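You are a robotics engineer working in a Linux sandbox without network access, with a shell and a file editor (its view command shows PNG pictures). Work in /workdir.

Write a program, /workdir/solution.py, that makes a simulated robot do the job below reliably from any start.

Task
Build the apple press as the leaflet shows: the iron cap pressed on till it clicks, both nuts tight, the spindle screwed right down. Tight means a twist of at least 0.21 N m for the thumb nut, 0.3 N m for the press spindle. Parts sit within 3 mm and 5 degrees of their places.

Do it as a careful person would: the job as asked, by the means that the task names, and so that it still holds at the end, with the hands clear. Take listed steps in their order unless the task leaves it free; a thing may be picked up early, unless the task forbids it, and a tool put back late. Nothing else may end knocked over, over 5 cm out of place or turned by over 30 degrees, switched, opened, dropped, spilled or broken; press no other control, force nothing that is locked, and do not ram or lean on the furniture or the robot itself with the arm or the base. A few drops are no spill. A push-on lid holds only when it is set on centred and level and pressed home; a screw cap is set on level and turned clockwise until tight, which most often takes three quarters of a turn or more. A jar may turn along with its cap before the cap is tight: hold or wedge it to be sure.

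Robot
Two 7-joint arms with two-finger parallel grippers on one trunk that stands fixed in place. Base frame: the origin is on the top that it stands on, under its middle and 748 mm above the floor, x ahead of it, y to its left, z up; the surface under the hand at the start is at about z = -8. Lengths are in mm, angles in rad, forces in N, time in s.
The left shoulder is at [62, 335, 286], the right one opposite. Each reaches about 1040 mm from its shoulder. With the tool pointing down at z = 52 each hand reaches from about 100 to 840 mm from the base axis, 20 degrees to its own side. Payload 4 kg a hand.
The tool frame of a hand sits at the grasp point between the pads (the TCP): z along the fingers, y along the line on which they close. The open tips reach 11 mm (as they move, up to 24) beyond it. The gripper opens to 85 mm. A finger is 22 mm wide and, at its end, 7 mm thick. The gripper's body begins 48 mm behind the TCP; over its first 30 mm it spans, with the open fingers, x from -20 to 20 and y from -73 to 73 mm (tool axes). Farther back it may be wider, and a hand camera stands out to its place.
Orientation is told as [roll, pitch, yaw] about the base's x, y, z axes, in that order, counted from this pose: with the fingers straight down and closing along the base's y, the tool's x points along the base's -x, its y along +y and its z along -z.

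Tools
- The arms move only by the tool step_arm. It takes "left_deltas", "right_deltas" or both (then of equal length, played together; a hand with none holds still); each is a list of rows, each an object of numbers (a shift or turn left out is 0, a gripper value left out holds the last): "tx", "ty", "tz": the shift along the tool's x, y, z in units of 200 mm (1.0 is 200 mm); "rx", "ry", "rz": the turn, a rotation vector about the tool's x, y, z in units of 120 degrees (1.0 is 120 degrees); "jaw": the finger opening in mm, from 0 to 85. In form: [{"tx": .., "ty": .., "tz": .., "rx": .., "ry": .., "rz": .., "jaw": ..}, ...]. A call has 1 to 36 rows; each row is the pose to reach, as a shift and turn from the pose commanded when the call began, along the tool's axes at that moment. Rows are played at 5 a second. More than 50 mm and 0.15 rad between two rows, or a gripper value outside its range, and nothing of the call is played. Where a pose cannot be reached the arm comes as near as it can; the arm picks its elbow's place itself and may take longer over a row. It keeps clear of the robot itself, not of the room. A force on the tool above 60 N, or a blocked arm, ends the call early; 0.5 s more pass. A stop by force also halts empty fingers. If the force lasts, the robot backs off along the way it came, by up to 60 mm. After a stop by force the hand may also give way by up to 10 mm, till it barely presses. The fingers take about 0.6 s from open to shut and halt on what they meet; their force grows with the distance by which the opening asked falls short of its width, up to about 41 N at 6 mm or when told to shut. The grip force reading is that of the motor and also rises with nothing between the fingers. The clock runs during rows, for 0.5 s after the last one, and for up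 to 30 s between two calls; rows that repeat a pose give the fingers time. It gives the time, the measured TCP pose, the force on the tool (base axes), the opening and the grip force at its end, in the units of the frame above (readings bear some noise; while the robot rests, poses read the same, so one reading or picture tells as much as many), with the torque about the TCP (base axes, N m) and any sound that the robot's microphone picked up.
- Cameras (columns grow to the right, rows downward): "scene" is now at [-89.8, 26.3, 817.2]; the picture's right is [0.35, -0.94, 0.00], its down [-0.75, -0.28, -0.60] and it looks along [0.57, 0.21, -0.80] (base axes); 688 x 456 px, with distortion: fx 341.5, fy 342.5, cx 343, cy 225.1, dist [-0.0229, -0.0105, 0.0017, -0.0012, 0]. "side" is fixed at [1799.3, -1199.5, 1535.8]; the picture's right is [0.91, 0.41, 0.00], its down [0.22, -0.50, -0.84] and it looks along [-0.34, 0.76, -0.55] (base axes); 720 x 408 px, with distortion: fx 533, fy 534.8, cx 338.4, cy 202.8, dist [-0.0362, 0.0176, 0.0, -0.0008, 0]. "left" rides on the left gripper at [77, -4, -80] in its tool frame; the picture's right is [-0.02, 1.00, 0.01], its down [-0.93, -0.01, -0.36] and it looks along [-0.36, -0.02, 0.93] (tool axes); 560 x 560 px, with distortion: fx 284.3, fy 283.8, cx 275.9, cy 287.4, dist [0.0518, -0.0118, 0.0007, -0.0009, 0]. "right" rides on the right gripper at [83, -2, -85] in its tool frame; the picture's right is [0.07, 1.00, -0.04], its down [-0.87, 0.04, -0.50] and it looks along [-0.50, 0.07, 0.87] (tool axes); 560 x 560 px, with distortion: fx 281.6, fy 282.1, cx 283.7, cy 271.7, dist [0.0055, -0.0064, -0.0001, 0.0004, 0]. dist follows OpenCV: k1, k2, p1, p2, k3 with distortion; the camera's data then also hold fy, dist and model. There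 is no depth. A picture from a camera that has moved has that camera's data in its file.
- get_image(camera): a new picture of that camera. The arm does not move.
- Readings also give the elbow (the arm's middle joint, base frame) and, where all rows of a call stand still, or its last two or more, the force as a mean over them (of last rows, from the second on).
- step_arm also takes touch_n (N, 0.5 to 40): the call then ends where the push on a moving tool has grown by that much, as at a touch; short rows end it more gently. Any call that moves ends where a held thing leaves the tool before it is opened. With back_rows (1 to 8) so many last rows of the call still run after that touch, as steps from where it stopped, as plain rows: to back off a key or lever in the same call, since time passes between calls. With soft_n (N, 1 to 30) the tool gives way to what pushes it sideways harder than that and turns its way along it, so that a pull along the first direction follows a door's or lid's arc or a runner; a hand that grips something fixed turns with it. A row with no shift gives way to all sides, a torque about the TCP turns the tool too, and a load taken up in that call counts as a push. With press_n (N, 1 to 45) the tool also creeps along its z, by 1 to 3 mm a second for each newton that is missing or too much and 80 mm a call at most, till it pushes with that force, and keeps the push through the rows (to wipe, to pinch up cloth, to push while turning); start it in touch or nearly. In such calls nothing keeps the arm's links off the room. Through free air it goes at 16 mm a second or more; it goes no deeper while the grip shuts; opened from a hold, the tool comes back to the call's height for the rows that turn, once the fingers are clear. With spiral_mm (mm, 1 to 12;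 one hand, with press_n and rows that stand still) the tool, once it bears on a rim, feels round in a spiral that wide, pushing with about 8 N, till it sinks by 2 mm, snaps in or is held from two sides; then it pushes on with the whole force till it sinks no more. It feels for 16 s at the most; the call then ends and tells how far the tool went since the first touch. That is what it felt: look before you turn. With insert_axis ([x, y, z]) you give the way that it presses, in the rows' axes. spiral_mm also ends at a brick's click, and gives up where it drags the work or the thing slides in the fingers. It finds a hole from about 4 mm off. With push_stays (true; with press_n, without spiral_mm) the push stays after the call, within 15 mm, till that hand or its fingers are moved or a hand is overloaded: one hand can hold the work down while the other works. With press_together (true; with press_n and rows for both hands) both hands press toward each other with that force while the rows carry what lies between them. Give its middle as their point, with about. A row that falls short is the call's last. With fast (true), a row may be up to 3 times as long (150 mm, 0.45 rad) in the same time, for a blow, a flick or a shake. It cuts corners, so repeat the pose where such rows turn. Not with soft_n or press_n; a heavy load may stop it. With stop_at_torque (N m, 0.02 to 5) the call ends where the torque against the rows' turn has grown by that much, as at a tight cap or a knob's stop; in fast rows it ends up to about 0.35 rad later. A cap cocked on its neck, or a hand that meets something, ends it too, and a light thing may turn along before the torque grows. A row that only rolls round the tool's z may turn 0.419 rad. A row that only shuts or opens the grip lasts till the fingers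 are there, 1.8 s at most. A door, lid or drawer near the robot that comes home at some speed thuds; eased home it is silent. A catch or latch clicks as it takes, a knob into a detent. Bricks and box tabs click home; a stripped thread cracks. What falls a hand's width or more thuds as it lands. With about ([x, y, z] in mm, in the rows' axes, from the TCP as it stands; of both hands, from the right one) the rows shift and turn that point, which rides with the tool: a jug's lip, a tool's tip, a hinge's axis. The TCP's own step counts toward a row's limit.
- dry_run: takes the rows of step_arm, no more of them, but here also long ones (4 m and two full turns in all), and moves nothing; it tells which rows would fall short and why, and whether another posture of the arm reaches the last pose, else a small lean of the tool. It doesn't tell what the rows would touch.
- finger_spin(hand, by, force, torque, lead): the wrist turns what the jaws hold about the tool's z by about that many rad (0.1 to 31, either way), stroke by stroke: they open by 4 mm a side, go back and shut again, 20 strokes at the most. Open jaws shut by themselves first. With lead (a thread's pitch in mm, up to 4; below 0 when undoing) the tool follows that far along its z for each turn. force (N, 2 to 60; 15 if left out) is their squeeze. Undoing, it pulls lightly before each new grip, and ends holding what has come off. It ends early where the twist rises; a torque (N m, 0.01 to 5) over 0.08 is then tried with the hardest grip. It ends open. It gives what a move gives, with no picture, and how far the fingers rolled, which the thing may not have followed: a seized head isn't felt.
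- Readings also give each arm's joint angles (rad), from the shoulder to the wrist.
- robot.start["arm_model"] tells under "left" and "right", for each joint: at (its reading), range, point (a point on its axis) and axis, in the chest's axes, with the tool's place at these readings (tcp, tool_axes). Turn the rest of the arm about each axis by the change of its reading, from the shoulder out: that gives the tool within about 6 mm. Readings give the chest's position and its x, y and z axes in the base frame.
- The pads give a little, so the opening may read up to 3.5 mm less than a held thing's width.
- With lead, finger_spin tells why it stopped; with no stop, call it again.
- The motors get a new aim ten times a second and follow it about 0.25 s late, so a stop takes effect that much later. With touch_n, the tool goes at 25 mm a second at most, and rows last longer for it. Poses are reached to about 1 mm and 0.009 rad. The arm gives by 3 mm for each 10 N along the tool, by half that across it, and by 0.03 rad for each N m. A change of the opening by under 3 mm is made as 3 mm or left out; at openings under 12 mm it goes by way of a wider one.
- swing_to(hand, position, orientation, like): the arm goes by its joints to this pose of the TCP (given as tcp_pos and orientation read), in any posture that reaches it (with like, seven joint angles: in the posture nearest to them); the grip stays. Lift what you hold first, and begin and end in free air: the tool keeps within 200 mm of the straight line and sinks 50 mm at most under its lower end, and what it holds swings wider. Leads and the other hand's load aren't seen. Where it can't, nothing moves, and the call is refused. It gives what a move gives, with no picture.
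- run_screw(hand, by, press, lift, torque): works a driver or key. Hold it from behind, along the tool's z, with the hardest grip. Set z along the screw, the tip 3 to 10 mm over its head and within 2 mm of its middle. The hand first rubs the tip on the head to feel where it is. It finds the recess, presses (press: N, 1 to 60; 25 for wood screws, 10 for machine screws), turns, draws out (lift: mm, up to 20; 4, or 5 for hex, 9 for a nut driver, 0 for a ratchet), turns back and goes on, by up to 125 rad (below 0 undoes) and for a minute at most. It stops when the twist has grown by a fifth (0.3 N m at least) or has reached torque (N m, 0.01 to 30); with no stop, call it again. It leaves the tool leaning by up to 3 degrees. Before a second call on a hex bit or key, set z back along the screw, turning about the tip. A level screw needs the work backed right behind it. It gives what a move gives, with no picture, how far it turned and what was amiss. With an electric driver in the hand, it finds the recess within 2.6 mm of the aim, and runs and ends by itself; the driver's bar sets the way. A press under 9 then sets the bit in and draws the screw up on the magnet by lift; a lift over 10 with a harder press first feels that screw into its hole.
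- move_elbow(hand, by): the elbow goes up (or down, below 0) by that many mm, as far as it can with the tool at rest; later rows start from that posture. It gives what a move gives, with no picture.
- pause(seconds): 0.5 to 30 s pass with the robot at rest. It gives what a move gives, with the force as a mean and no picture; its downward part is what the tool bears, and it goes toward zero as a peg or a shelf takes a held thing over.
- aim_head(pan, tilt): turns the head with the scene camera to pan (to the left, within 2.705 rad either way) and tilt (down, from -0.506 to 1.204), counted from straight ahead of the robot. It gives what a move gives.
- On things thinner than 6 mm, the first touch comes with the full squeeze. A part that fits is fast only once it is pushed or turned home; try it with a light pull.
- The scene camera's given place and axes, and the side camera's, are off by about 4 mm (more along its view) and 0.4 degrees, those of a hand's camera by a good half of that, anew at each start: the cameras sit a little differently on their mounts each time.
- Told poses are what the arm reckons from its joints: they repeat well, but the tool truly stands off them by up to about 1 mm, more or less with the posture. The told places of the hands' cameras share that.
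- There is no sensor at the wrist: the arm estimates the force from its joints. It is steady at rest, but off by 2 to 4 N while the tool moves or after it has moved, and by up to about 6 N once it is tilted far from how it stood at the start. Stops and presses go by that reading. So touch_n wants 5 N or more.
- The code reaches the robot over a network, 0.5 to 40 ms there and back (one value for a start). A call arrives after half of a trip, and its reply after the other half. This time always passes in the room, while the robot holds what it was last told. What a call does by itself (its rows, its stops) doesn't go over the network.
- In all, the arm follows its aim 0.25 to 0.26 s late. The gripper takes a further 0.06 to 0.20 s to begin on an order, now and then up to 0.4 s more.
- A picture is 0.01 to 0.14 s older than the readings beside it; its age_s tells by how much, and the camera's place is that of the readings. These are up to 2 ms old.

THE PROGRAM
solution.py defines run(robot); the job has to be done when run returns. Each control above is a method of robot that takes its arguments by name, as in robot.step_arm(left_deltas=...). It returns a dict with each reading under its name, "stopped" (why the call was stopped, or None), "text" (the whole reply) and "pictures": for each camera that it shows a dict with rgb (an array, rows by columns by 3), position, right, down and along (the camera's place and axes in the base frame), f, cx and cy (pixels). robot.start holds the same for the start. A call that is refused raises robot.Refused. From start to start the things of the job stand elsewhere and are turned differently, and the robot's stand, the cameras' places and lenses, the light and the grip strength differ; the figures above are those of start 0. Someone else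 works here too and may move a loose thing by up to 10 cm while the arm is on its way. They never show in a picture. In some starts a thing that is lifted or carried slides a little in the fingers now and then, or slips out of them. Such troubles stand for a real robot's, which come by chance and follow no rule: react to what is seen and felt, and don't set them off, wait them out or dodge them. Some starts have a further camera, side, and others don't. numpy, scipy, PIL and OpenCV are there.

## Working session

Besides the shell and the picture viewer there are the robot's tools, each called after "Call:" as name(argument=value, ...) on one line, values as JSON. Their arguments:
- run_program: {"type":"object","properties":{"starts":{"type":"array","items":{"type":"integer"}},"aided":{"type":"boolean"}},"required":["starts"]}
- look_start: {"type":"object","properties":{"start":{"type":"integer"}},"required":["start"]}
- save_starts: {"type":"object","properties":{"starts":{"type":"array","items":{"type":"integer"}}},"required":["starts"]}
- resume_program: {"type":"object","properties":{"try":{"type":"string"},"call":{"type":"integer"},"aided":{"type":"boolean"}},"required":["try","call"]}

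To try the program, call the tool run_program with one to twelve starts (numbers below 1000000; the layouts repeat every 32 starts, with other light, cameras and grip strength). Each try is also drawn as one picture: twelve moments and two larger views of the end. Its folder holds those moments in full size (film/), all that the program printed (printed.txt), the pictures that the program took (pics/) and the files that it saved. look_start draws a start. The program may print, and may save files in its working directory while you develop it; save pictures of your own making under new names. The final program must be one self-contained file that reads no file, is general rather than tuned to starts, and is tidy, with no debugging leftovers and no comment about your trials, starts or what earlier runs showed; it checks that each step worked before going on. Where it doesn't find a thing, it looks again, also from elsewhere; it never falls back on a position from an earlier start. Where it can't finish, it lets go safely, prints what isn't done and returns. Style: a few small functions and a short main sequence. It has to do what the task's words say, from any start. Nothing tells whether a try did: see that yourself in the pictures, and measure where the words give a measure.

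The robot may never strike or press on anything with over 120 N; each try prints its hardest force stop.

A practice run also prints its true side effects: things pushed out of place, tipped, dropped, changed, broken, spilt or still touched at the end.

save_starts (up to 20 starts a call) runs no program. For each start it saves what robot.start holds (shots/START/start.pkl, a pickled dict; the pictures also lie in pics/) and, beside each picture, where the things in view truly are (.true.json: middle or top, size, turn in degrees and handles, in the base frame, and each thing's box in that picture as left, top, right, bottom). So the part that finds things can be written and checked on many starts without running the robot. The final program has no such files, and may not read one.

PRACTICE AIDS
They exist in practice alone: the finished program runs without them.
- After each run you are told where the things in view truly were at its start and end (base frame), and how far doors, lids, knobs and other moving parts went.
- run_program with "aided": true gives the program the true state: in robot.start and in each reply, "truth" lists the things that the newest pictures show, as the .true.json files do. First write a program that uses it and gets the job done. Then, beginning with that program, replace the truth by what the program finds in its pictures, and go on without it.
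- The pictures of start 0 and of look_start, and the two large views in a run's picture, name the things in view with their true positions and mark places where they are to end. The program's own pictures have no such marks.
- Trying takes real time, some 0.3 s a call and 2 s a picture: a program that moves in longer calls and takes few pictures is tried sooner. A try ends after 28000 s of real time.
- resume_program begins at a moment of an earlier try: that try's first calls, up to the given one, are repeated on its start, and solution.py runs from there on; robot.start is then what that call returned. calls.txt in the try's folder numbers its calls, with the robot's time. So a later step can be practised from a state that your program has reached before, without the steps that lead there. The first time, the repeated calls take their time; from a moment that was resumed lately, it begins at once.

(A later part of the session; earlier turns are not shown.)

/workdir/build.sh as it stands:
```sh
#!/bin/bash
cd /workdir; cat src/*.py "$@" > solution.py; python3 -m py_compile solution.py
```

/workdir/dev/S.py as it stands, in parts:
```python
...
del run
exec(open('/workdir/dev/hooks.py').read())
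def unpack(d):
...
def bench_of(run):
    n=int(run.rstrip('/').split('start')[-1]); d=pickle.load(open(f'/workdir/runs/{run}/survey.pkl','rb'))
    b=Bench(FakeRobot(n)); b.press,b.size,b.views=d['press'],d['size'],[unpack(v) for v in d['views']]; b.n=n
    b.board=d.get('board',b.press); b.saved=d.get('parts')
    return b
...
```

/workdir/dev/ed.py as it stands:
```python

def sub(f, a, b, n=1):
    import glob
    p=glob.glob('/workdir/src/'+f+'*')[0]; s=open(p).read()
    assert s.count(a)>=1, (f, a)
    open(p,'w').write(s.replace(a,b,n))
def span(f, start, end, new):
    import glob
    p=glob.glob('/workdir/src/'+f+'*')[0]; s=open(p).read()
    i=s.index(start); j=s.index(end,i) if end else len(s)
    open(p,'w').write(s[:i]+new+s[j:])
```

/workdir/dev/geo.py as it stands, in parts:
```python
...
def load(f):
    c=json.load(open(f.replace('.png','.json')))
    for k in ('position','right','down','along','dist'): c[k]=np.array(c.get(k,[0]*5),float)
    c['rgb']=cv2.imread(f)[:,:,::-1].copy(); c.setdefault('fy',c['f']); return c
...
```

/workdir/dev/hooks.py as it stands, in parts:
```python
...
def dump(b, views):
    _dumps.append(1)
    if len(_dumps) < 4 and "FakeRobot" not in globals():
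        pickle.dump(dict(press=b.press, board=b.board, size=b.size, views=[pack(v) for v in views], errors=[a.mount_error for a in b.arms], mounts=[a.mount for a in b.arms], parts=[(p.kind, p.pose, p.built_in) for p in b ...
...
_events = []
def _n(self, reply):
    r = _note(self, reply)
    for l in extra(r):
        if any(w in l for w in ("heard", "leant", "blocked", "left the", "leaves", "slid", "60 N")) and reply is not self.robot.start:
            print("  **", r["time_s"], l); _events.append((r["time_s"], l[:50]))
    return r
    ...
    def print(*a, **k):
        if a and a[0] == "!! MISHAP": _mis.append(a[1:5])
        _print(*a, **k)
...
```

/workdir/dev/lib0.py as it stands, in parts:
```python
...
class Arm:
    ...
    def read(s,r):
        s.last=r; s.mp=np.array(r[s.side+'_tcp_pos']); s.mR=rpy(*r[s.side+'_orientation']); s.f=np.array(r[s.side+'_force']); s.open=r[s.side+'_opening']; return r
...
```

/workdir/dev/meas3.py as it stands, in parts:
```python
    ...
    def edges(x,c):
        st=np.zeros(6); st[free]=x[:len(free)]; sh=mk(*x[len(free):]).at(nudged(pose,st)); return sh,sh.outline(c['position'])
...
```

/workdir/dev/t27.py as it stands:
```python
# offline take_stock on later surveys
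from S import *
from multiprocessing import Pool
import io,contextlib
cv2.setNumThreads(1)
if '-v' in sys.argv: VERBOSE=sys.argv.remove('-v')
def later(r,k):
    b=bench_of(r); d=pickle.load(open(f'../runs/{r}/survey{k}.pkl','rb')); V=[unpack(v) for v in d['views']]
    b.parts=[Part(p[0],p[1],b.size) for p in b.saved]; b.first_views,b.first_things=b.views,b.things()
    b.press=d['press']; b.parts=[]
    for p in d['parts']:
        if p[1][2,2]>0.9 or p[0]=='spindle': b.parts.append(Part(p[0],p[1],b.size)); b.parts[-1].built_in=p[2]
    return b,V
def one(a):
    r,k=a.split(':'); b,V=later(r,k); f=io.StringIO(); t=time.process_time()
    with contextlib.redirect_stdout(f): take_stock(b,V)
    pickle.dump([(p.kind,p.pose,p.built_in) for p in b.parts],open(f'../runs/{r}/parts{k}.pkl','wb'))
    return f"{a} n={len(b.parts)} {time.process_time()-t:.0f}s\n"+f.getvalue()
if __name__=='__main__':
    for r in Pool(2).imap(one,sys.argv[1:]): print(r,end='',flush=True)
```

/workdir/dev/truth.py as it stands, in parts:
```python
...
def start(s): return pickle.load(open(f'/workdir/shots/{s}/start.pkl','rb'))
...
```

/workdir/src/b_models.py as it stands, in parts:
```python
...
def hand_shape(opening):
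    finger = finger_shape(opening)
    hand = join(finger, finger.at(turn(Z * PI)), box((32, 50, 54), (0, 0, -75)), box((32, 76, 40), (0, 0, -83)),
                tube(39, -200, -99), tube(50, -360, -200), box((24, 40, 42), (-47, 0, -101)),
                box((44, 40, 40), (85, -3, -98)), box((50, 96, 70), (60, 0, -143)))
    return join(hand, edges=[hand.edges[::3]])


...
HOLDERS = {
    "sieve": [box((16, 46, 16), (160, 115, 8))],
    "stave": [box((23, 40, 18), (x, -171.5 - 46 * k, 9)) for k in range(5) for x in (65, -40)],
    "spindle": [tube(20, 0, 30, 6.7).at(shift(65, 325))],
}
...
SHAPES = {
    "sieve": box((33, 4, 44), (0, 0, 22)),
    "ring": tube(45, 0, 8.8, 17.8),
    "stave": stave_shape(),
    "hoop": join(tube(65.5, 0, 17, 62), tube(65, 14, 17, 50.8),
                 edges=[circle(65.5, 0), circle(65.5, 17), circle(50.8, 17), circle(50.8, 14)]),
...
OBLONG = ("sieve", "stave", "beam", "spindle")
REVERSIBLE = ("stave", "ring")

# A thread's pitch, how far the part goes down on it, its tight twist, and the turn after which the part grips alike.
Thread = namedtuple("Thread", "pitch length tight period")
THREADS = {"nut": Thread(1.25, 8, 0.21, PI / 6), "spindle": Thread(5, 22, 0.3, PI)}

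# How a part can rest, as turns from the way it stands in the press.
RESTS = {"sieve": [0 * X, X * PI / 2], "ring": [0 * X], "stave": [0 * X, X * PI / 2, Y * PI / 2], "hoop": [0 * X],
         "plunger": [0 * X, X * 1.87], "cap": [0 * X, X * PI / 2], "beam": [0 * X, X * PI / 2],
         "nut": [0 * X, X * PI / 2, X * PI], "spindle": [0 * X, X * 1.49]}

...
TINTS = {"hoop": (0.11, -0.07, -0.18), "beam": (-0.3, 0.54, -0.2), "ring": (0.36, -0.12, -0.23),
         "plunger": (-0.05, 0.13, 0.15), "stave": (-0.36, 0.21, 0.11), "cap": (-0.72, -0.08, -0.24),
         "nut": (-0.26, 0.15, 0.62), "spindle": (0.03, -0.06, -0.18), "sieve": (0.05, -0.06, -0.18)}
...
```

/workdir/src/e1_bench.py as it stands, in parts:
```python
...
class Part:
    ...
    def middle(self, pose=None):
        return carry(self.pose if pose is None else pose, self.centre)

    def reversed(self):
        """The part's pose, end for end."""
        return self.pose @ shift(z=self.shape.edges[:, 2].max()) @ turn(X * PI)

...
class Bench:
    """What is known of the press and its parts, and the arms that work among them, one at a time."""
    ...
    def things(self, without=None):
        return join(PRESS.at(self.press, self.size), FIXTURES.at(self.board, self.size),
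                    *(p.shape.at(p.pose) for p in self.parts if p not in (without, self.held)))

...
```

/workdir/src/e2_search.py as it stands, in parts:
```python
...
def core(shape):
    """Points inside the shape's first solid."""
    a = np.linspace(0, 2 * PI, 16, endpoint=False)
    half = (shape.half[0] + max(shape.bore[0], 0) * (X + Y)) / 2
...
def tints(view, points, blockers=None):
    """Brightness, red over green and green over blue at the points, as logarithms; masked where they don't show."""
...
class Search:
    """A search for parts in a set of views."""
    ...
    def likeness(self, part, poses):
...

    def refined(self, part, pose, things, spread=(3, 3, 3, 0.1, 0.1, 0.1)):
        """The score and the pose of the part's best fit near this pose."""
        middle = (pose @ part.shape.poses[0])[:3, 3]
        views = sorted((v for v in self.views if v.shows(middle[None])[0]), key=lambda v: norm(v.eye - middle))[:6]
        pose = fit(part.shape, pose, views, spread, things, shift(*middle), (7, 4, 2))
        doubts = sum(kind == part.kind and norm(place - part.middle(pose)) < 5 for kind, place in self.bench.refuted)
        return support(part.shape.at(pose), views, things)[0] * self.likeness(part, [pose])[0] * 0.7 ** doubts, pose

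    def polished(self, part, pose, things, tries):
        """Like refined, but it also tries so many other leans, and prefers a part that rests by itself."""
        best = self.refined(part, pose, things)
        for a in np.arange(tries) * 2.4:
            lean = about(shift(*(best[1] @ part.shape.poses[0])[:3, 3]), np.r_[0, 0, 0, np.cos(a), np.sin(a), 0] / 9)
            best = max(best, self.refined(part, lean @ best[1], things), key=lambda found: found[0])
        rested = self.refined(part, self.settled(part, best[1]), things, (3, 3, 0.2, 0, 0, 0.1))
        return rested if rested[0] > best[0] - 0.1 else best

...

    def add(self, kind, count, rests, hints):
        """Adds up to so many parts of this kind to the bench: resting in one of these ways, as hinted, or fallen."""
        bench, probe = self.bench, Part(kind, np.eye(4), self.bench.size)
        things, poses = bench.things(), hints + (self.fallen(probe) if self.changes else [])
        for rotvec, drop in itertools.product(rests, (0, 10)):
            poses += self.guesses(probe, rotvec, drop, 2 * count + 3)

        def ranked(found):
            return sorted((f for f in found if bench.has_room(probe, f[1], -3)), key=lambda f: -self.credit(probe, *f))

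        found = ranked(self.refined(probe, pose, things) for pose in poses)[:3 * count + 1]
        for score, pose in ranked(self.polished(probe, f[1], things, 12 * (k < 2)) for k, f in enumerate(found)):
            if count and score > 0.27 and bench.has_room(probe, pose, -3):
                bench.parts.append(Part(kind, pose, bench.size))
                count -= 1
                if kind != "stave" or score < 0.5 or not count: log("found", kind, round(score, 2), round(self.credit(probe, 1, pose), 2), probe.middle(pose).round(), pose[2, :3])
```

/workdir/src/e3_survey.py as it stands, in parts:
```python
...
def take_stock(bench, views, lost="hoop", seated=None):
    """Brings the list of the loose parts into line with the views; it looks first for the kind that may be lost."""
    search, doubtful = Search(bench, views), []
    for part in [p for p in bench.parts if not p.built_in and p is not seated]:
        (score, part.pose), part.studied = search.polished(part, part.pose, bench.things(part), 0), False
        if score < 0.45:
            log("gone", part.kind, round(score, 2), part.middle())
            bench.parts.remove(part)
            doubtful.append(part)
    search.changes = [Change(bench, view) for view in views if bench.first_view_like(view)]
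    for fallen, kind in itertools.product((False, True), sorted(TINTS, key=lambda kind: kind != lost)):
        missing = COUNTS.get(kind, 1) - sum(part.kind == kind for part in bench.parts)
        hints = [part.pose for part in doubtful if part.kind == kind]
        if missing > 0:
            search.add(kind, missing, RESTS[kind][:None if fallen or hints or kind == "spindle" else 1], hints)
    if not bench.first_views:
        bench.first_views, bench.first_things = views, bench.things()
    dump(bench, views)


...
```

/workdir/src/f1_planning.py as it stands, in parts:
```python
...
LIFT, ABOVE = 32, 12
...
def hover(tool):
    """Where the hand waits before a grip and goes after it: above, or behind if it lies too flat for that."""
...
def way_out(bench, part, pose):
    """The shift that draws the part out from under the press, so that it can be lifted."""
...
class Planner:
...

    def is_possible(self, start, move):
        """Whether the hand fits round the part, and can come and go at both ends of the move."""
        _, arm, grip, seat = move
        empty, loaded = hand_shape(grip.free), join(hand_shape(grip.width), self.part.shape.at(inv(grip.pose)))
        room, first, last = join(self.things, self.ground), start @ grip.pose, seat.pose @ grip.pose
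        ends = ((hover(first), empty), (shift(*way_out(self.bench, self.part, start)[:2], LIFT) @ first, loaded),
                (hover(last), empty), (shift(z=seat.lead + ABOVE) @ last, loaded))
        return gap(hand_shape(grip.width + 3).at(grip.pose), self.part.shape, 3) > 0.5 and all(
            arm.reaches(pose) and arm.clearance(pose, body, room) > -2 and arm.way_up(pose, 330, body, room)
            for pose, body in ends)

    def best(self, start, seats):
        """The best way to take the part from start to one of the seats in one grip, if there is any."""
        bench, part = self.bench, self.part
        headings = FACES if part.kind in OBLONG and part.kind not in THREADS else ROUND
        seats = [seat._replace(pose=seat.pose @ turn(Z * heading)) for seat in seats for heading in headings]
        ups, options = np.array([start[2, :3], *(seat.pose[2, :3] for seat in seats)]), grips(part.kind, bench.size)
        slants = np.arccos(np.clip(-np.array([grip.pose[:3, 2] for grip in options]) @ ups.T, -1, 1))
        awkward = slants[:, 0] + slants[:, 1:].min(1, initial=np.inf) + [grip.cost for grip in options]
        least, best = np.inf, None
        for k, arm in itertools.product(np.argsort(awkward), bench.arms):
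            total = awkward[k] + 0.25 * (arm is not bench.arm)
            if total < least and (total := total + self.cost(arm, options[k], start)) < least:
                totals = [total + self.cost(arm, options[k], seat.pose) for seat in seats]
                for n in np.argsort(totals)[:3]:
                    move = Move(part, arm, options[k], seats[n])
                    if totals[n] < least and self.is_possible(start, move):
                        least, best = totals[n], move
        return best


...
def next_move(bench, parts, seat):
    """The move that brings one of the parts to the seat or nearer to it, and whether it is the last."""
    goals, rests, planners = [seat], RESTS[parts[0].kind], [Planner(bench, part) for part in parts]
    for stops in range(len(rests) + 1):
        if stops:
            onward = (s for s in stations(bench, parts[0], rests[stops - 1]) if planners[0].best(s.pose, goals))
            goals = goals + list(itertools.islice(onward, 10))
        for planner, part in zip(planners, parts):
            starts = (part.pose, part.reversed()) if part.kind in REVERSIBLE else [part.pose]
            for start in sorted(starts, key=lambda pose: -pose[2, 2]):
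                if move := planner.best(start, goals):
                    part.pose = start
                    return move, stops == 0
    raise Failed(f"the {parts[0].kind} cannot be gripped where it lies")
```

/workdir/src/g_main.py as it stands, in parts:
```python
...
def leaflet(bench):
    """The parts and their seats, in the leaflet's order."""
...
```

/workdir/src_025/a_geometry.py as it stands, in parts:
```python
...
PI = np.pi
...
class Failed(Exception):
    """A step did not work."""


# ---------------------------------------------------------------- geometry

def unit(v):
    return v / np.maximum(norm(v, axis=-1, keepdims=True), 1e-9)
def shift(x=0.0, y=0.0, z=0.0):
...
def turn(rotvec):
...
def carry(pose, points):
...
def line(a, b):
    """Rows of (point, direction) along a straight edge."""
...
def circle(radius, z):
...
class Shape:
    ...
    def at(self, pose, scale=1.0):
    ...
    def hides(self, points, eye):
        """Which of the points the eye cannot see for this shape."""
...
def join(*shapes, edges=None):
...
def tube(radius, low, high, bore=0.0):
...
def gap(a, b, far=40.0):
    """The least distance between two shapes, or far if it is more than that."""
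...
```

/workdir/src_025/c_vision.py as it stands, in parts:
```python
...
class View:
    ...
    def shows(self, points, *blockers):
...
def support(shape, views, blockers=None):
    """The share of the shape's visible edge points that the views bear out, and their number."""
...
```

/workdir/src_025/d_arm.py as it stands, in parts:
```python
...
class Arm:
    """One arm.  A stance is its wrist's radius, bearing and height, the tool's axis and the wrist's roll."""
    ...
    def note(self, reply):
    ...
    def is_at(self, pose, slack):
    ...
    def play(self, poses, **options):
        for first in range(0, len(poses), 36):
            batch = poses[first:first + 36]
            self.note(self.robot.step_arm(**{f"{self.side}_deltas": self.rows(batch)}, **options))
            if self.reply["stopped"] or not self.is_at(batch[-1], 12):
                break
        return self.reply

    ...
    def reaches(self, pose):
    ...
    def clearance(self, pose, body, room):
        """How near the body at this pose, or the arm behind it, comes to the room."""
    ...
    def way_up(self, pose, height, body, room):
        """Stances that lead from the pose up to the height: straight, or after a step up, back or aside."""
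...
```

View /workdir/view/a.png

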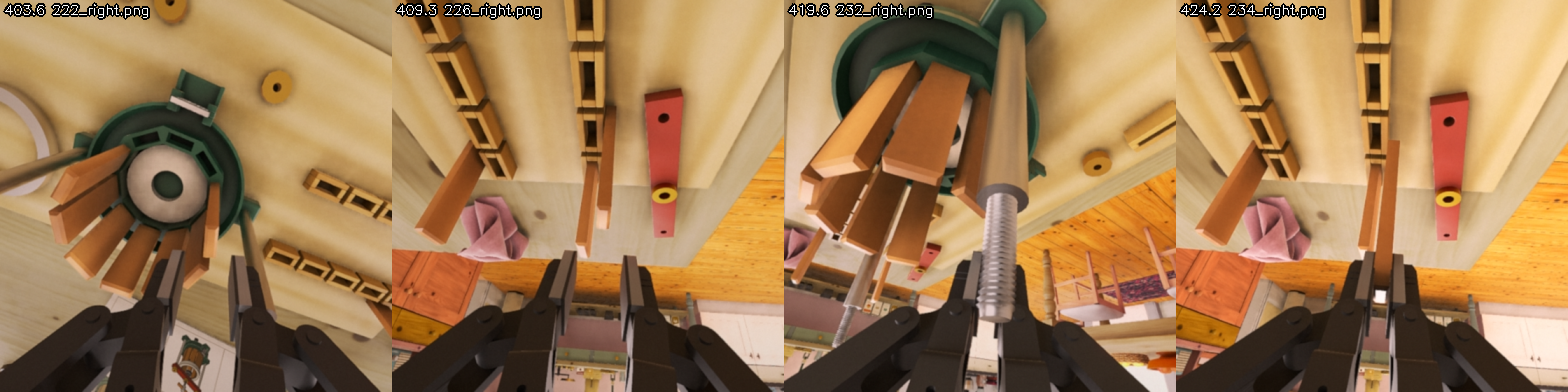

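```bash
cd /workdir/dev && python3 - <<'E'
from ed import *
sub('a_','''    """A step did not work."""
''','''    """A step did not work."""


class Dropped(Failed):
    """A part slipped out of the fingers."""
''')
sub('d_','''            if self.reply["stopped"] or not self.is_at(batch[-1], 12):''','''            if "left the tool" in (self.reply["stopped"] or ""):
                raise Dropped("a part slipped out of the fingers")
            if self.reply["stopped"] or not self.is_at(batch[-1], 12):''')
span('f1_','    def is_possible','    def best','''    def is_possible(self, start, move):
        """Whether the hand fits round the part, sees it over the seat, and can come and go at both ends of the move."""
        (part, arm, grip, seat), room = move, join(self.things, self.ground)
        lifted = shift(*way_out(self.bench, part, start)[:2], LIFT) @ start
        ready = shift(z=seat.lead + ABOVE) @ seat.pose
        hidden = self.things.hides(carry(ready, part.shape.edges[:, :3]), (ready @ grip.pose @ arm.mount)[:3, 3])
        empty, loaded = hand_shape(grip.free), join(hand_shape(grip.width), part.shape.at(inv(grip.pose)))
        ends = ((hover(start @ grip.pose), empty), (lifted @ grip.pose, loaded),
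                (ready @ grip.pose, loaded), (hover(seat.pose @ grip.pose), empty))
        return hidden.mean() < 0.4 and gap(hand_shape(grip.width + 3).at(grip.pose), part.shape, 3) > 0.5 and all(
            arm.reaches(pose) and arm.clearance(pose, body, room) > -2 and arm.way_up(pose, 330, body, room)
            for pose, body in ends)

''')
sub('b_','''REVERSIBLE = ("stave", "ring")
''','''REVERSIBLE = ("stave", "ring")

# The edges that tell a part's foot from its top.
FOOT_MARKS = {"cap": circle(14, 0), "hoop": circle(62, 0), "nut": circle(9, 0),
              "sieve": np.vstack([tube(1.2, -2, 2).at(shift(x, 0, 6.5) @ turn(X * PI / 2)).edges[::2]
                                  for x in np.linspace(-12, 12, 6)])}
''')
E
cat > t33.py <<'E'
from t27 import *
def ev(b,p,pose,V):
    S=Search(b,V); things=b.things(p); c=p.middle(pose)
    sc,pose=S.refined(p,pose,things)
    W=sorted((v for v in V if v.shows(c[None])[0]),key=lambda v:norm(v.eye-c))[:6]
    m=join(SHAPES[p.kind],edges=[FOOT_MARKS[p.kind]]).at(pose,b.size); m.outline=lambda eye:m.edges
    s,n=support(m,W,things); return f"{sc:.2f}/{s:.2f}x{n}"
def one(r):
    b=bench_of(r); b.parts=[Part(p[0],p[1],b.size) for p in b.saved]
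    return r+' '+' | '.join(f"{p.kind} {ev(b,p,p.pose,b.views)} {ev(b,p,p.reversed(),b.views)}" for p in b.parts if p.kind in FOOT_MARKS)
for r in Pool(2).imap(one,[f'025_start{n}' for n in range(46,58)]): print(r)
b,V=later('025_start50',2); P=[q for q in pickle.load(open('../runs/025_start50/parts2.pkl','rb')) if q[0]=='sieve'][0]; p=Part('sieve',P[1],b.size)
print(ev(b,p,p.pose,V),ev(b,p,p.reversed(),V))
E
python3 t33.py
```

```text
025_start46 hoop 0.75/0.34x17 0.47/0.01x283 | cap 0.72/0.00x0 0.71/0.02x175 | nut 0.67/0.00x0 0.49/0.01x132 | nut 0.65/0.00x0 0.45/0.02x132 | sieve 0.55/0.33x248 0.55/0.33x256
025_start47 hoop 0.55/0.42x64 0.31/0.03x313 | cap 0.62/0.00x0 0.62/0.07x210 | nut 0.52/0.00x0 0.38/0.03x121 | nut 0.51/0.00x0 0.38/0.03x132 | sieve 0.49/0.23x244 0.49/0.19x257
025_start48 hoop 0.72/0.60x29 0.49/0.03x360 | cap 0.65/0.00x0 0.65/0.03x210 | nut 0.68/0.00x0 0.47/0.04x126 | nut 0.61/0.00x0 0.44/0.04x117 | sieve 0.52/0.35x256 0.52/0.31x229
025_start49 hoop 0.73/0.16x14 0.45/0.02x353 | cap 0.76/0.00x0 0.76/0.02x204 | nut 0.67/0.00x0 0.46/0.04x132 | nut 0.59/0.00x0 0.45/0.02x132 | sieve 0.55/0.37x259 0.55/0.44x259
025_start50 hoop 0.69/0.20x46 0.48/0.03x366 | cap 0.58/0.00x0 0.58/0.06x122 | nut 0.55/0.00x0 0.37/0.04x132 | nut 0.57/0.00x0 0.40/0.06x132 | sieve 0.51/0.58x323 0.51/0.55x402
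025_start51 hoop 0.73/0.30x52 0.44/0.04x363 | cap 0.62/0.00x0 0.62/0.04x173 | nut 0.50/0.00x0 0.36/0.02x122 | nut 0.48/0.00x0 0.35/0.01x132 | sieve 0.47/0.41x278 0.47/0.43x432
025_start52 hoop 0.67/0.33x81 0.43/0.05x333 | cap 0.75/0.00x0 0.75/0.04x192 | nut 0.60/0.00x0 0.41/0.04x125 | nut 0.47/0.00x0 0.34/0.03x132 | sieve 0.60/0.47x273 0.60/0.48x321
025_start53 hoop 0.75/0.11x22 0.50/0.05x363 | cap 0.66/0.00x0 0.67/0.06x190 | nut 0.54/0.00x0 0.41/0.03x119 | nut 0.50/0.00x0 0.38/0.03x132 | sieve 0.48/0.41x254 0.48/0.35x284
025_start54 hoop 0.65/0.31x56 0.43/0.04x397 | cap 0.72/0.00x0 0.72/0.11x154 | nut 0.56/0.00x0 0.40/0.04x132 | nut 0.50/0.00x0 0.39/0.04x121 | sieve 0.45/0.48x256 0.46/0.49x336
025_start55 hoop 0.70/0.21x24 0.45/0.02x392 | cap 0.67/0.00x0 0.67/0.04x154 | nut 0.66/0.00x0 0.45/0.05x120 | nut 0.63/0.00x0 0.45/0.04x132 | sieve 0.65/0.75x236 0.63/0.71x348
025_start56 hoop 0.65/0.54x15 0.39/0.01x296 | cap 0.69/0.00x0 0.69/0.03x191 | nut 0.57/0.00x0 0.40/0.03x115 | nut 0.53/0.00x0 0.39/0.02x132 | sieve 0.54/0.56x344 0.54/0.56x395
025_start57 hoop 0.75/0.57x50 0.45/0.02x383 | cap 0.76/0.00x0 0.76/0.09x210 | nut 0.66/0.00x0 0.48/0.03x132 | nut 0.66/0.00x0 0.46/0.01x132 | sieve 0.61/0.00x0 0.61/0.51x390
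0.70/0.57x240 0.70/0.10x288
```

```bash
cd /workdir/dev && python3 - <<'E'
from ed import *
span('b_','# The edges that tell','\n# A thread','''# The edges that tell a part's foot from its top; on the sieve, the sides of its lowest holes.
FOOT_MARKS = {"cap": [circle(14, 0)], "hoop": [circle(62, 0)], "nut": [circle(9, 0)],
              "sieve": [line((x, y, 6), (x, y, 7)) for x in np.linspace(-13.2, 13.2, 12) for y in (2, -2)]}
''')
E
cat > t33.py <<'E'
from t27 import *
def ev(b,p,pose,V):
    S=Search(b,V); things=b.things(p); c=p.middle(pose)
    sc,pose=S.refined(p,pose,things)
    W=sorted((v for v in V if v.shows(c[None])[0]),key=lambda v:norm(v.eye-c))[:6]
    m=join(SHAPES[p.kind],edges=FOOT_MARKS[p.kind]).at(pose,b.size)
    s,n=support(m,W,things); return f"{(s-.25)*n:.0f}({s:.2f})"
def one(r):
    b=bench_of(r); b.parts=[Part(p[0],p[1],b.size) for p in b.saved]
    return r+' '+' | '.join(f"{p.kind} {ev(b,p,p.pose,b.views)} {ev(b,p,p.reversed(),b.views)}" for p in b.parts if p.kind in FOOT_MARKS)
for r in Pool(2).imap(one,[f'025_start{n}' for n in range(46,58)]): print(r)
b,V=later('025_start50',2); P=[q for q in pickle.load(open('../runs/025_start50/parts2.pkl','rb')) if q[0]=='sieve'][0]; p=Part('sieve',P[1],b.size)
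print(ev(b,p,p.pose,V),ev(b,p,p.reversed(),V))
E
python3 t33.py
```

```text
025_start46 hoop 23(0.65) -46(0.11) | cap 17(0.69) -20(0.16) | nut 13(0.60) -22(0.13) | nut 11(0.57) -22(0.13) | sieve 24(0.44) -4(0.22)
025_start47 hoop 29(0.52) -51(0.11) | cap 19(0.65) -17(0.18) | nut 5(0.40) -24(0.12) | nut 10(0.53) -22(0.14) | sieve -6(0.20) -24(0.06)
025_start48 hoop 37(0.67) -54(0.12) | cap 20(0.66) -24(0.16) | nut 4(0.47) -25(0.10) | nut 9(0.53) -18(0.14) | sieve 11(0.33) -2(0.23)
025_start49 hoop 16(0.54) -62(0.09) | cap 20(0.67) -25(0.15) | nut 10(0.65) -21(0.13) | nut 16(0.69) -17(0.16) | sieve 14(0.36) 9(0.32)
025_start50 hoop 13(0.41) -65(0.09) | cap 11(0.65) -9(0.19) | nut 11(0.56) -18(0.16) | nut 13(0.62) -17(0.16) | sieve 48(0.55) 46(0.47)
025_start51 hoop 26(0.50) -54(0.12) | cap 15(0.58) -19(0.16) | nut 4(0.41) -21(0.13) | nut 7(0.44) -27(0.11) | sieve 20(0.40) 24(0.36)
025_start52 hoop 25(0.43) -52(0.11) | cap 25(0.82) -13(0.20) | nut 4(0.43) -24(0.10) | nut 9(0.50) -24(0.12) | sieve 41(0.55) 22(0.39)
025_start53 hoop 26(0.59) -43(0.15) | cap 17(0.63) -16(0.18) | nut 11(0.65) -14(0.17) | nut 12(0.58) -20(0.15) | sieve 16(0.37) 2(0.26)
025_start54 hoop 22(0.47) -64(0.10) | cap 16(0.66) -3(0.24) | nut 9(0.51) -21(0.14) | nut 8(0.46) -21(0.13) | sieve 23(0.43) 19(0.36)
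025_start55 hoop 20(0.54) -68(0.09) | cap 18(0.74) -11(0.19) | nut 5(0.41) -22(0.12) | nut 8(0.48) -20(0.15) | sieve 57(0.74) 63(0.60)
025_start56 hoop 22(0.69) -52(0.09) | cap 15(0.61) -25(0.14) | nut 9(0.63) -18(0.13) | nut 16(0.69) -18(0.16) | sieve 42(0.50) 44(0.46)
025_start57 hoop 41(0.66) -67(0.09) | cap 25(0.78) -5(0.23) | nut 12(0.59) -20(0.15) | nut 11(0.55) -25(0.12) | sieve -0(0.00) 38(0.44)
30(0.50) -33(0.02)
```

```bash
cd /workdir/dev && python3 - <<'E'
from ed import *
sub('e1_','''    def reversed(self):
        """The part's pose, end for end."""
        return self.pose @ shift(z=self.shape.edges[:, 2].max()) @ turn(X * PI)''','''    def end_for_end(self, pose):
        return pose @ shift(z=self.shape.edges[:, 2].max()) @ turn(X * PI)''')
sub('f1_','part.reversed()','part.end_for_end(part.pose)')
sub('f1_','''    raise Failed(f"the {parts[0].kind} cannot be gripped''','''    bench.refuted += [(part.kind, part.middle()) for part in parts]
    raise Failed(f"the {parts[0].kind} cannot be gripped''')
sub('e2_','''    def refined(self, part''','''    def views_of(self, point):
        return sorted((v for v in self.views if v.shows(point[None])[0]), key=lambda v: norm(v.eye - point))[:6]

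    def refined(self, part''')
sub('e2_','''        views = sorted((v for v in self.views if v.shows(middle[None])[0]), key=lambda v: norm(v.eye - middle))[:6]
''','''        views = self.views_of(middle)
''')
sub('e2_','''    def polished(self''','''    def right_way_round(self, part, pose, things):
        """The pose, or the same end for end if that is where the views show the part's foot."""
        def evidence(pose):
            if part.kind in HOLDERS and abs(pose[2, 2]) > 0.9:
                return pose[2, 2]
            marks = join(SHAPES[part.kind], edges=FOOT_MARKS[part.kind]).at(pose, self.bench.size)
            score, count = support(marks, self.views_of(part.middle(pose)), things)
            return (score - 0.25) * count

        return max(pose, self.refined(part, part.end_for_end(pose), things)[1], key=evidence)

    def polished(self''')
sub('e2_','''        rested = self.refined(part, self.settled''','''        if tries and part.kind in FOOT_MARKS:
            best = self.refined(part, self.right_way_round(part, best[1], things), things)
        rested = self.refined(part, self.settled''')
sub('b_','''"stave": [0 * X, X * PI / 2, Y * PI / 2], "hoop": [0 * X],
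         "plunger": [0 * X, X * 1.87], "cap": [0 * X, X * PI / 2], "beam": [0 * X, X * PI / 2],
         "nut": [0 * X, X * PI / 2, X * PI], "spindle": [0 * X, X * 1.49]}''','''"stave": [0 * X, X * PI / 2, Y * PI / 2],
         "hoop": [0 * X, X * PI / 2, X * PI], "plunger": [0 * X, X * 1.87], "cap": [0 * X, X * PI / 2, X * PI],
         "beam": [0 * X, X * PI / 2], "nut": [0 * X, X * PI / 2, X * PI], "spindle": [0 * X, X * 1.49]}''')
E
cat > drops.py <<'E'

# ---- practice harness: lets parts go on purpose, to exercise the recovery
RATE = {"stave": 0.25}
_state = dict(rng=None, left=None, jaw=None)
_play = Arm.play
def _dropping(self, poses, **options):
    b = _state["bench"]
    if _state["left"] is None or not b.held or self is not b.arm:
        return _play(self, poses, **options)
    if _state["left"] >= len(poses) or "press_n" in options:
        _state["left"] -= len(poses)
        return _play(self, poses, **options)
    k, _state["left"] = max(_state["left"], 0), None
    if k > 30:
        _play(self, poses[:k - 20], **options); poses, k = poses[k - 20:], 20
    rows = self.rows(list(poses[:k + 2]) + [poses[:k + 2][-1]] * 2)
    for r in rows[k:]: r["jaw"] = float(b.grip.free)
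    self.note(self.robot.step_arm(**{f"{self.side}_deltas": rows}))
    print("!! LET FALL", b.held.kind, self.reply["time_s"], carry(inv(b.press), self.pose[:3, 3]).round())
    _events.append((self.reply["time_s"], "FALL " + b.held.kind))
    self.note(self.robot.step_arm(**{f"{self.side}_deltas": self.rows([self.pose])}))
    raise Dropped("let fall")
_binit = Bench.__init__
def _bi(self, robot):
    _binit(self, robot); _state["bench"] = self
    _state["rng"] = np.random.default_rng(int(robot.start["pictures"]["left"]["rgb"].sum()))
    Arm.play = _dropping
Bench.__init__ = _bi
_do = do_step
def do_step(bench, number):
    kind, rng = leaflet(bench)[number][0], _state["rng"]
    _state["left"] = int(rng.integers(4, 34)) if rng.random() < RATE.get(kind, 0.4) else None
    try: _do(bench, number)
    except (Failed, bench.robot.Refused) as e:
        print("!! GAVE UP", number, kind); _events.append((number, "GAVE UP " + kind))
        if kind in ("plunger", "beam") or sum("GAVE UP" in e[1] for e in _events) > 1: raise
def screw_down(bench, part, place):
    pass
_confirm = confirm
def confirm(bench, part, place):
    if part.kind in THREADS: part.built_in = True
    else: _confirm(bench, part, place)
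E
python3 - <<'E'
s=open('/workdir/dev/hooks.py').read()
s=s.replace("if len(_dumps) < 4 and","if len(_dumps) < 12 and").replace("_mis.append(a[1:5])","_mis.append((*a[1:3], a[3][8:48], a[4]))").replace('_events.append((r["time_s"], l[:50]))','_events.append((r["time_s"], l[:50])) if "thud" not in l else 0')
open('/workdir/dev/hooks.py','w').write(s)
E
df -h /workdir | tail -1; du -sh ../runs; ls -la ../runs/025_start50/survey.pkl
timeout 570 python3 t20.py 025_start{46,47,48,49,51,55} 021_start4{2,3}
```

```text
/dev/vda        252G  4.9G   77G   6% /
3.2G	../runs
-rw-r--r-- 1 agent agent 17625965 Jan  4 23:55 ../runs/025_start50/survey.pkl
46 n=19 hoo.75 bea.53 rin.8 plu.31 sta.48 cap.69 nut.67 nut.65 spi.39 sie.56 sp z-5.6 0.14 0.09 86s
47 n=19 hoo.55 bea.56 rin.75 plu.51 sta.5 sta.48 sta.47 sta.45 sta.44 sta.43 cap.61 nut.52 nut.51 spi.37 sie.48 sp z5.7 -0.06 0.08 96s
48 n=19 hoo.72 bea.7 rin.62 plu.48 sta.48 sta.46 cap.65 nut.67 nut.62 spi.45 sie.52 sp z-0.1 -0.00 1.00 91s
49 n=19 hoo.73 bea.47 rin.73 plu.54 sta.49 sta.45 cap.71 nut.66 nut.57 spi.38 sie.55 sp z5.2 0.13 0.08 99s
51 n=19 hoo.72 bea.49 rin.69 plu.53 sta.45 cap.62 nut.49 nut.46 spi.34 sie.45 sp z5.5 -0.06 0.08 93s
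55 n=19 hoo.7 bea.53 rin.8 plu.61 sta.51 cap.67 nut.64 nut.63 spi.34 sie.64 sp z5.8 -0.06 0.08 85s
42 n=19 hoo.7 bea.58 rin.75 plu.4 sta.53 cap.69 nut.58 nut.57 spi.39 sie.49 plunger:1.4mm,12/16 sp z5.2 -0.06 0.08 94s
43 n=19 hoo.66 bea.69 rin.75 plu.5 sta.55 cap.77 nut.6 nut.56 spi.37 sie.63 cap:1.1mm,5/0 sp z5.4 -0.06 0.08 91s
```

```bash
cd /workdir/dev && cat > t34.py <<'E'
from t27 import *
def one(r):
    b=bench_of(r); b.parts=[Part(p[0],p[1],b.size) for p in b.saved]; S=Search(b,b.views); out={}
    for p in b.parts:
        W=S.views_of(p.middle()); seen=np.ma.array([tints(v,carry(p.pose,core(p.shape)),b.things(p)) for v in b.views])
        off=np.ma.median(np.ma.median(seen,1),0)-S.board
        out.setdefault(p.kind,[]).append(np.r_[support(p.shape.at(p.pose),W,b.things(p))[0],S.likeness(p,[p.pose])[0],off])
    return out
R=[r.split('/')[2] for r in sorted(glob.glob('../runs/02[015]*/survey.pkl'))]
O=Pool(2).map(one,R)
for k in TINTS:
    A=np.vstack([o[k] for o in O if k in o]); print(k,TINTS[k],'\n  min',A.min(0),'\n  med',np.median(A,0),'\n  max',A.max(0))
for r,o in zip(R,O): print(r,o['plunger'][0],o['spindle'][0])
E
python3 t34.py
```

```text
hoop (0.11, -0.07, -0.18) 
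  min [ 0.66  0.77 -0.2  -0.13 -0.24] 
  med [ 0.73  0.96  0.05 -0.04 -0.15] 
  max [ 0.78  0.99  0.23  0.01 -0.02]
beam (-0.3, 0.54, -0.2) 
  min [ 0.59  0.54 -0.51  0.43 -0.45] 
  med [ 0.69  0.96 -0.35  0.53 -0.18] 
  max [ 0.78  0.98 -0.17  0.83  0.03]
ring (0.36, -0.12, -0.23) 
  min [ 0.52  0.95  0.19 -0.2  -0.32] 
  med [ 0.75  0.99  0.36 -0.12 -0.23] 
  max [ 0.84  1.    0.48 -0.05 -0.15]
plunger (-0.05, 0.13, 0.15) 
  min [ 0.29  0.56 -0.25  0.05 -0.04] 
  med [ 0.57  0.95 -0.04  0.11  0.13] 
  max [0.67 1.   0.18 0.22 0.41]
stave (-0.36, 0.21, 0.11) 
  min [ 0.37  0.66 -0.75  0.07 -0.1 ] 
  med [ 0.62  0.91 -0.44  0.2   0.12] 
  max [0.73 0.98 0.02 0.33 0.3 ]
cap (-0.72, -0.08, -0.24) 
  min [ 0.55  0.85 -0.88 -0.14 -0.29] 
  med [ 0.69  0.99 -0.79 -0.07 -0.24] 
  max [ 0.79  1.   -0.58  0.04 -0.14]
nut (-0.26, 0.15, 0.62) 
  min [ 0.48  0.67 -0.58  0.    0.3 ] 
  med [ 0.62  0.89 -0.36  0.14  0.53] 
  max [ 0.75  0.98 -0.12  0.28  1.03]
spindle (0.03, -0.06, -0.18) 
  min [ 0.32  0.78 -0.09 -0.13 -0.27] 
  med [ 0.39  0.97  0.04 -0.06 -0.18] 
  max [ 0.5   1.    0.4   0.   -0.07]
sieve (0.05, -0.06, -0.18) 
  min [ 0.44  0.85 -0.14 -0.12 -0.27] 
  med [ 0.55  0.97  0.03 -0.07 -0.2 ] 
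  max [ 0.67  0.99  0.25 -0.03 -0.12]
020_start1 [0.5689833224831508 0.9407642841915944 0.03614950180053711 0.048291683197021484 0.20860505104064941] [0.31774503518265196 0.9747374455868248 0.024427413940429688 -0.07674336433410645 -0.17388153076171875]
020_start13 [0.6652763045949478 0.8892224557581425 0.18236923217773438 0.0654134750366211 0.06015825271606445] [0.3852340365233858 0.9137970987405368 0.17800378799438477 -0.04333007335662842 -0.2569446563720703]
020_start14 [0.4752643739046039 0.9836366505183722 -0.08901739120483398 0.16301393508911133 0.20358562469482422] [0.3951954296477484 0.9981550065488014 0.0034494400024414062 -0.06296372413635254 -0.1417703628540039]
020_start2 [0.6220915344767575 0.9946826433877177 -0.012809276580810547 0.11657357215881348 0.1380455493927002] [0.38078627771863527 0.9887193708082671 0.1410202980041504 -0.055492520332336426 -0.18506395816802979]
020_start3 [0.577990573996193 0.8879931324465206 -0.15490341186523438 0.18810153007507324 0.28166937828063965] [0.41248752537468225 0.901821476833692 0.15263080596923828 -0.11190319061279297 -0.24653053283691406]
020_start6 [0.6330926196293399 0.6812583240241012 -0.20169973373413086 0.046051979064941406 0.3691185712814331] [0.4515810591056391 0.9451474727067548 0.15960168838500977 -0.07214629650115967 -0.10866892337799072]
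021_start40 [0.5884770708322009 0.9482325848965862 0.025808334350585938 0.17595124244689941 0.19701361656188965] [0.44401949871524127 0.9110303870543907 0.15275812149047852 -0.00919342041015625 -0.10599684715270996]
021_start42 [0.39964763048860524 0.9475538519648793 0.05878114700317383 0.06180381774902344 0.11858892440795898] [0.39771186270049724 0.9856819786595085 -0.08772420883178711 -0.031177520751953125 -0.15691447257995605]
021_start43 [0.5699011239880597 0.9883102176993933 -0.07115554809570312 0.08036112785339355 0.17722272872924805] [0.385917722837489 0.9717169101457488 0.18104839324951172 -0.07307720184326172 -0.19440102577209473]
021_start44 [0.29061676044941054 0.9903135929565419 -0.02259349822998047 0.08718407154083252 0.1166161298751831] [0.34770543508626567 0.990075625485568 0.003574848175048828 -0.07070565223693848 -0.15614628791809082]
021_start45 [0.636700408538453 0.8703709969046424 0.04983711242675781 0.08942806720733643 0.13038718700408936] [0.466958632846111 0.7829610290304281 0.3953404426574707 -0.04828023910522461 -0.2519904375076294]Traceback (most recent call last):
  File "/workdir/dev/t34.py", line 13, in <module>
    for r,o in zip(R,O): print(r,o['plunger'][0],o['spindle'][0])
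                                                 ~^^^^^^^^^^^
KeyError: 'spindle'
```

```bash
cd /workdir/dev && python3 - <<'E'
from ed import *
sub('e2_','def add(self, kind, count, rests, hints):','def add(self, kind, count, rests, hints, least):')
sub('e2_','score > 0.27 and','score > least and')
sub('e3_','''            search.add(kind, missing, RESTS[kind][:None if fallen or hints or kind == "spindle" else 1], hints)''','''            rests = RESTS[kind][:None if thorough or hints or kind == "spindle" else 1]
            search.add(kind, missing, rests, hints, 0.2 if thorough else 0.27)''')
sub('e3_','for fallen, kind in','for thorough, kind in')
E
cd .. && ./build.sh dev/hooks.py dev/drops.py && cd dev && timeout 500 python3 t15.py 025_start{46,47,55,51}
```

```text
start46 siL riLc1 stL stL stL stL stL stL stL stL stL stL hoL plL9/0 caL beL nuL nuL spL2/85c2 21s
start47 siL riLc1 stL stL stL stL stL stL stL15/15 stL stL stL15/15 hoL plL caL beR15/15c1 nuL nuL spL3/85c3 22s
start55 siL riLc1 stR15/15 stR stR stR stR stR stR stR30/30c1 stR30/30 stR hoR plR9/0 caR beR45/45c2 nuR nuR spR3/85c2 31s
start51 siL riLc1 stR stR stR stR stR stR stR stR stR stR hoR7/0 plR caR beR nuR nuR spR12/86c4 27s
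```

```bash
cd /workdir && grep -a -h "== ring\|== spindle\|== beam" runs/025_start{46,47,55,51}/printed.txt
```

```text
== ring left 0 0 0.7 True
== beam left 0 0 0.0 True
== spindle left 2 85 1.7 True
== ring left 0 0 0.7 True
== beam right 15 15 0.7 True
== spindle left 3 85 3.0 True
== ring right 0 0 0.7 True
== beam right 45 45 2.0 True
== spindle right 3 85 2.0 True
== ring left 0 0 0.7 True
```

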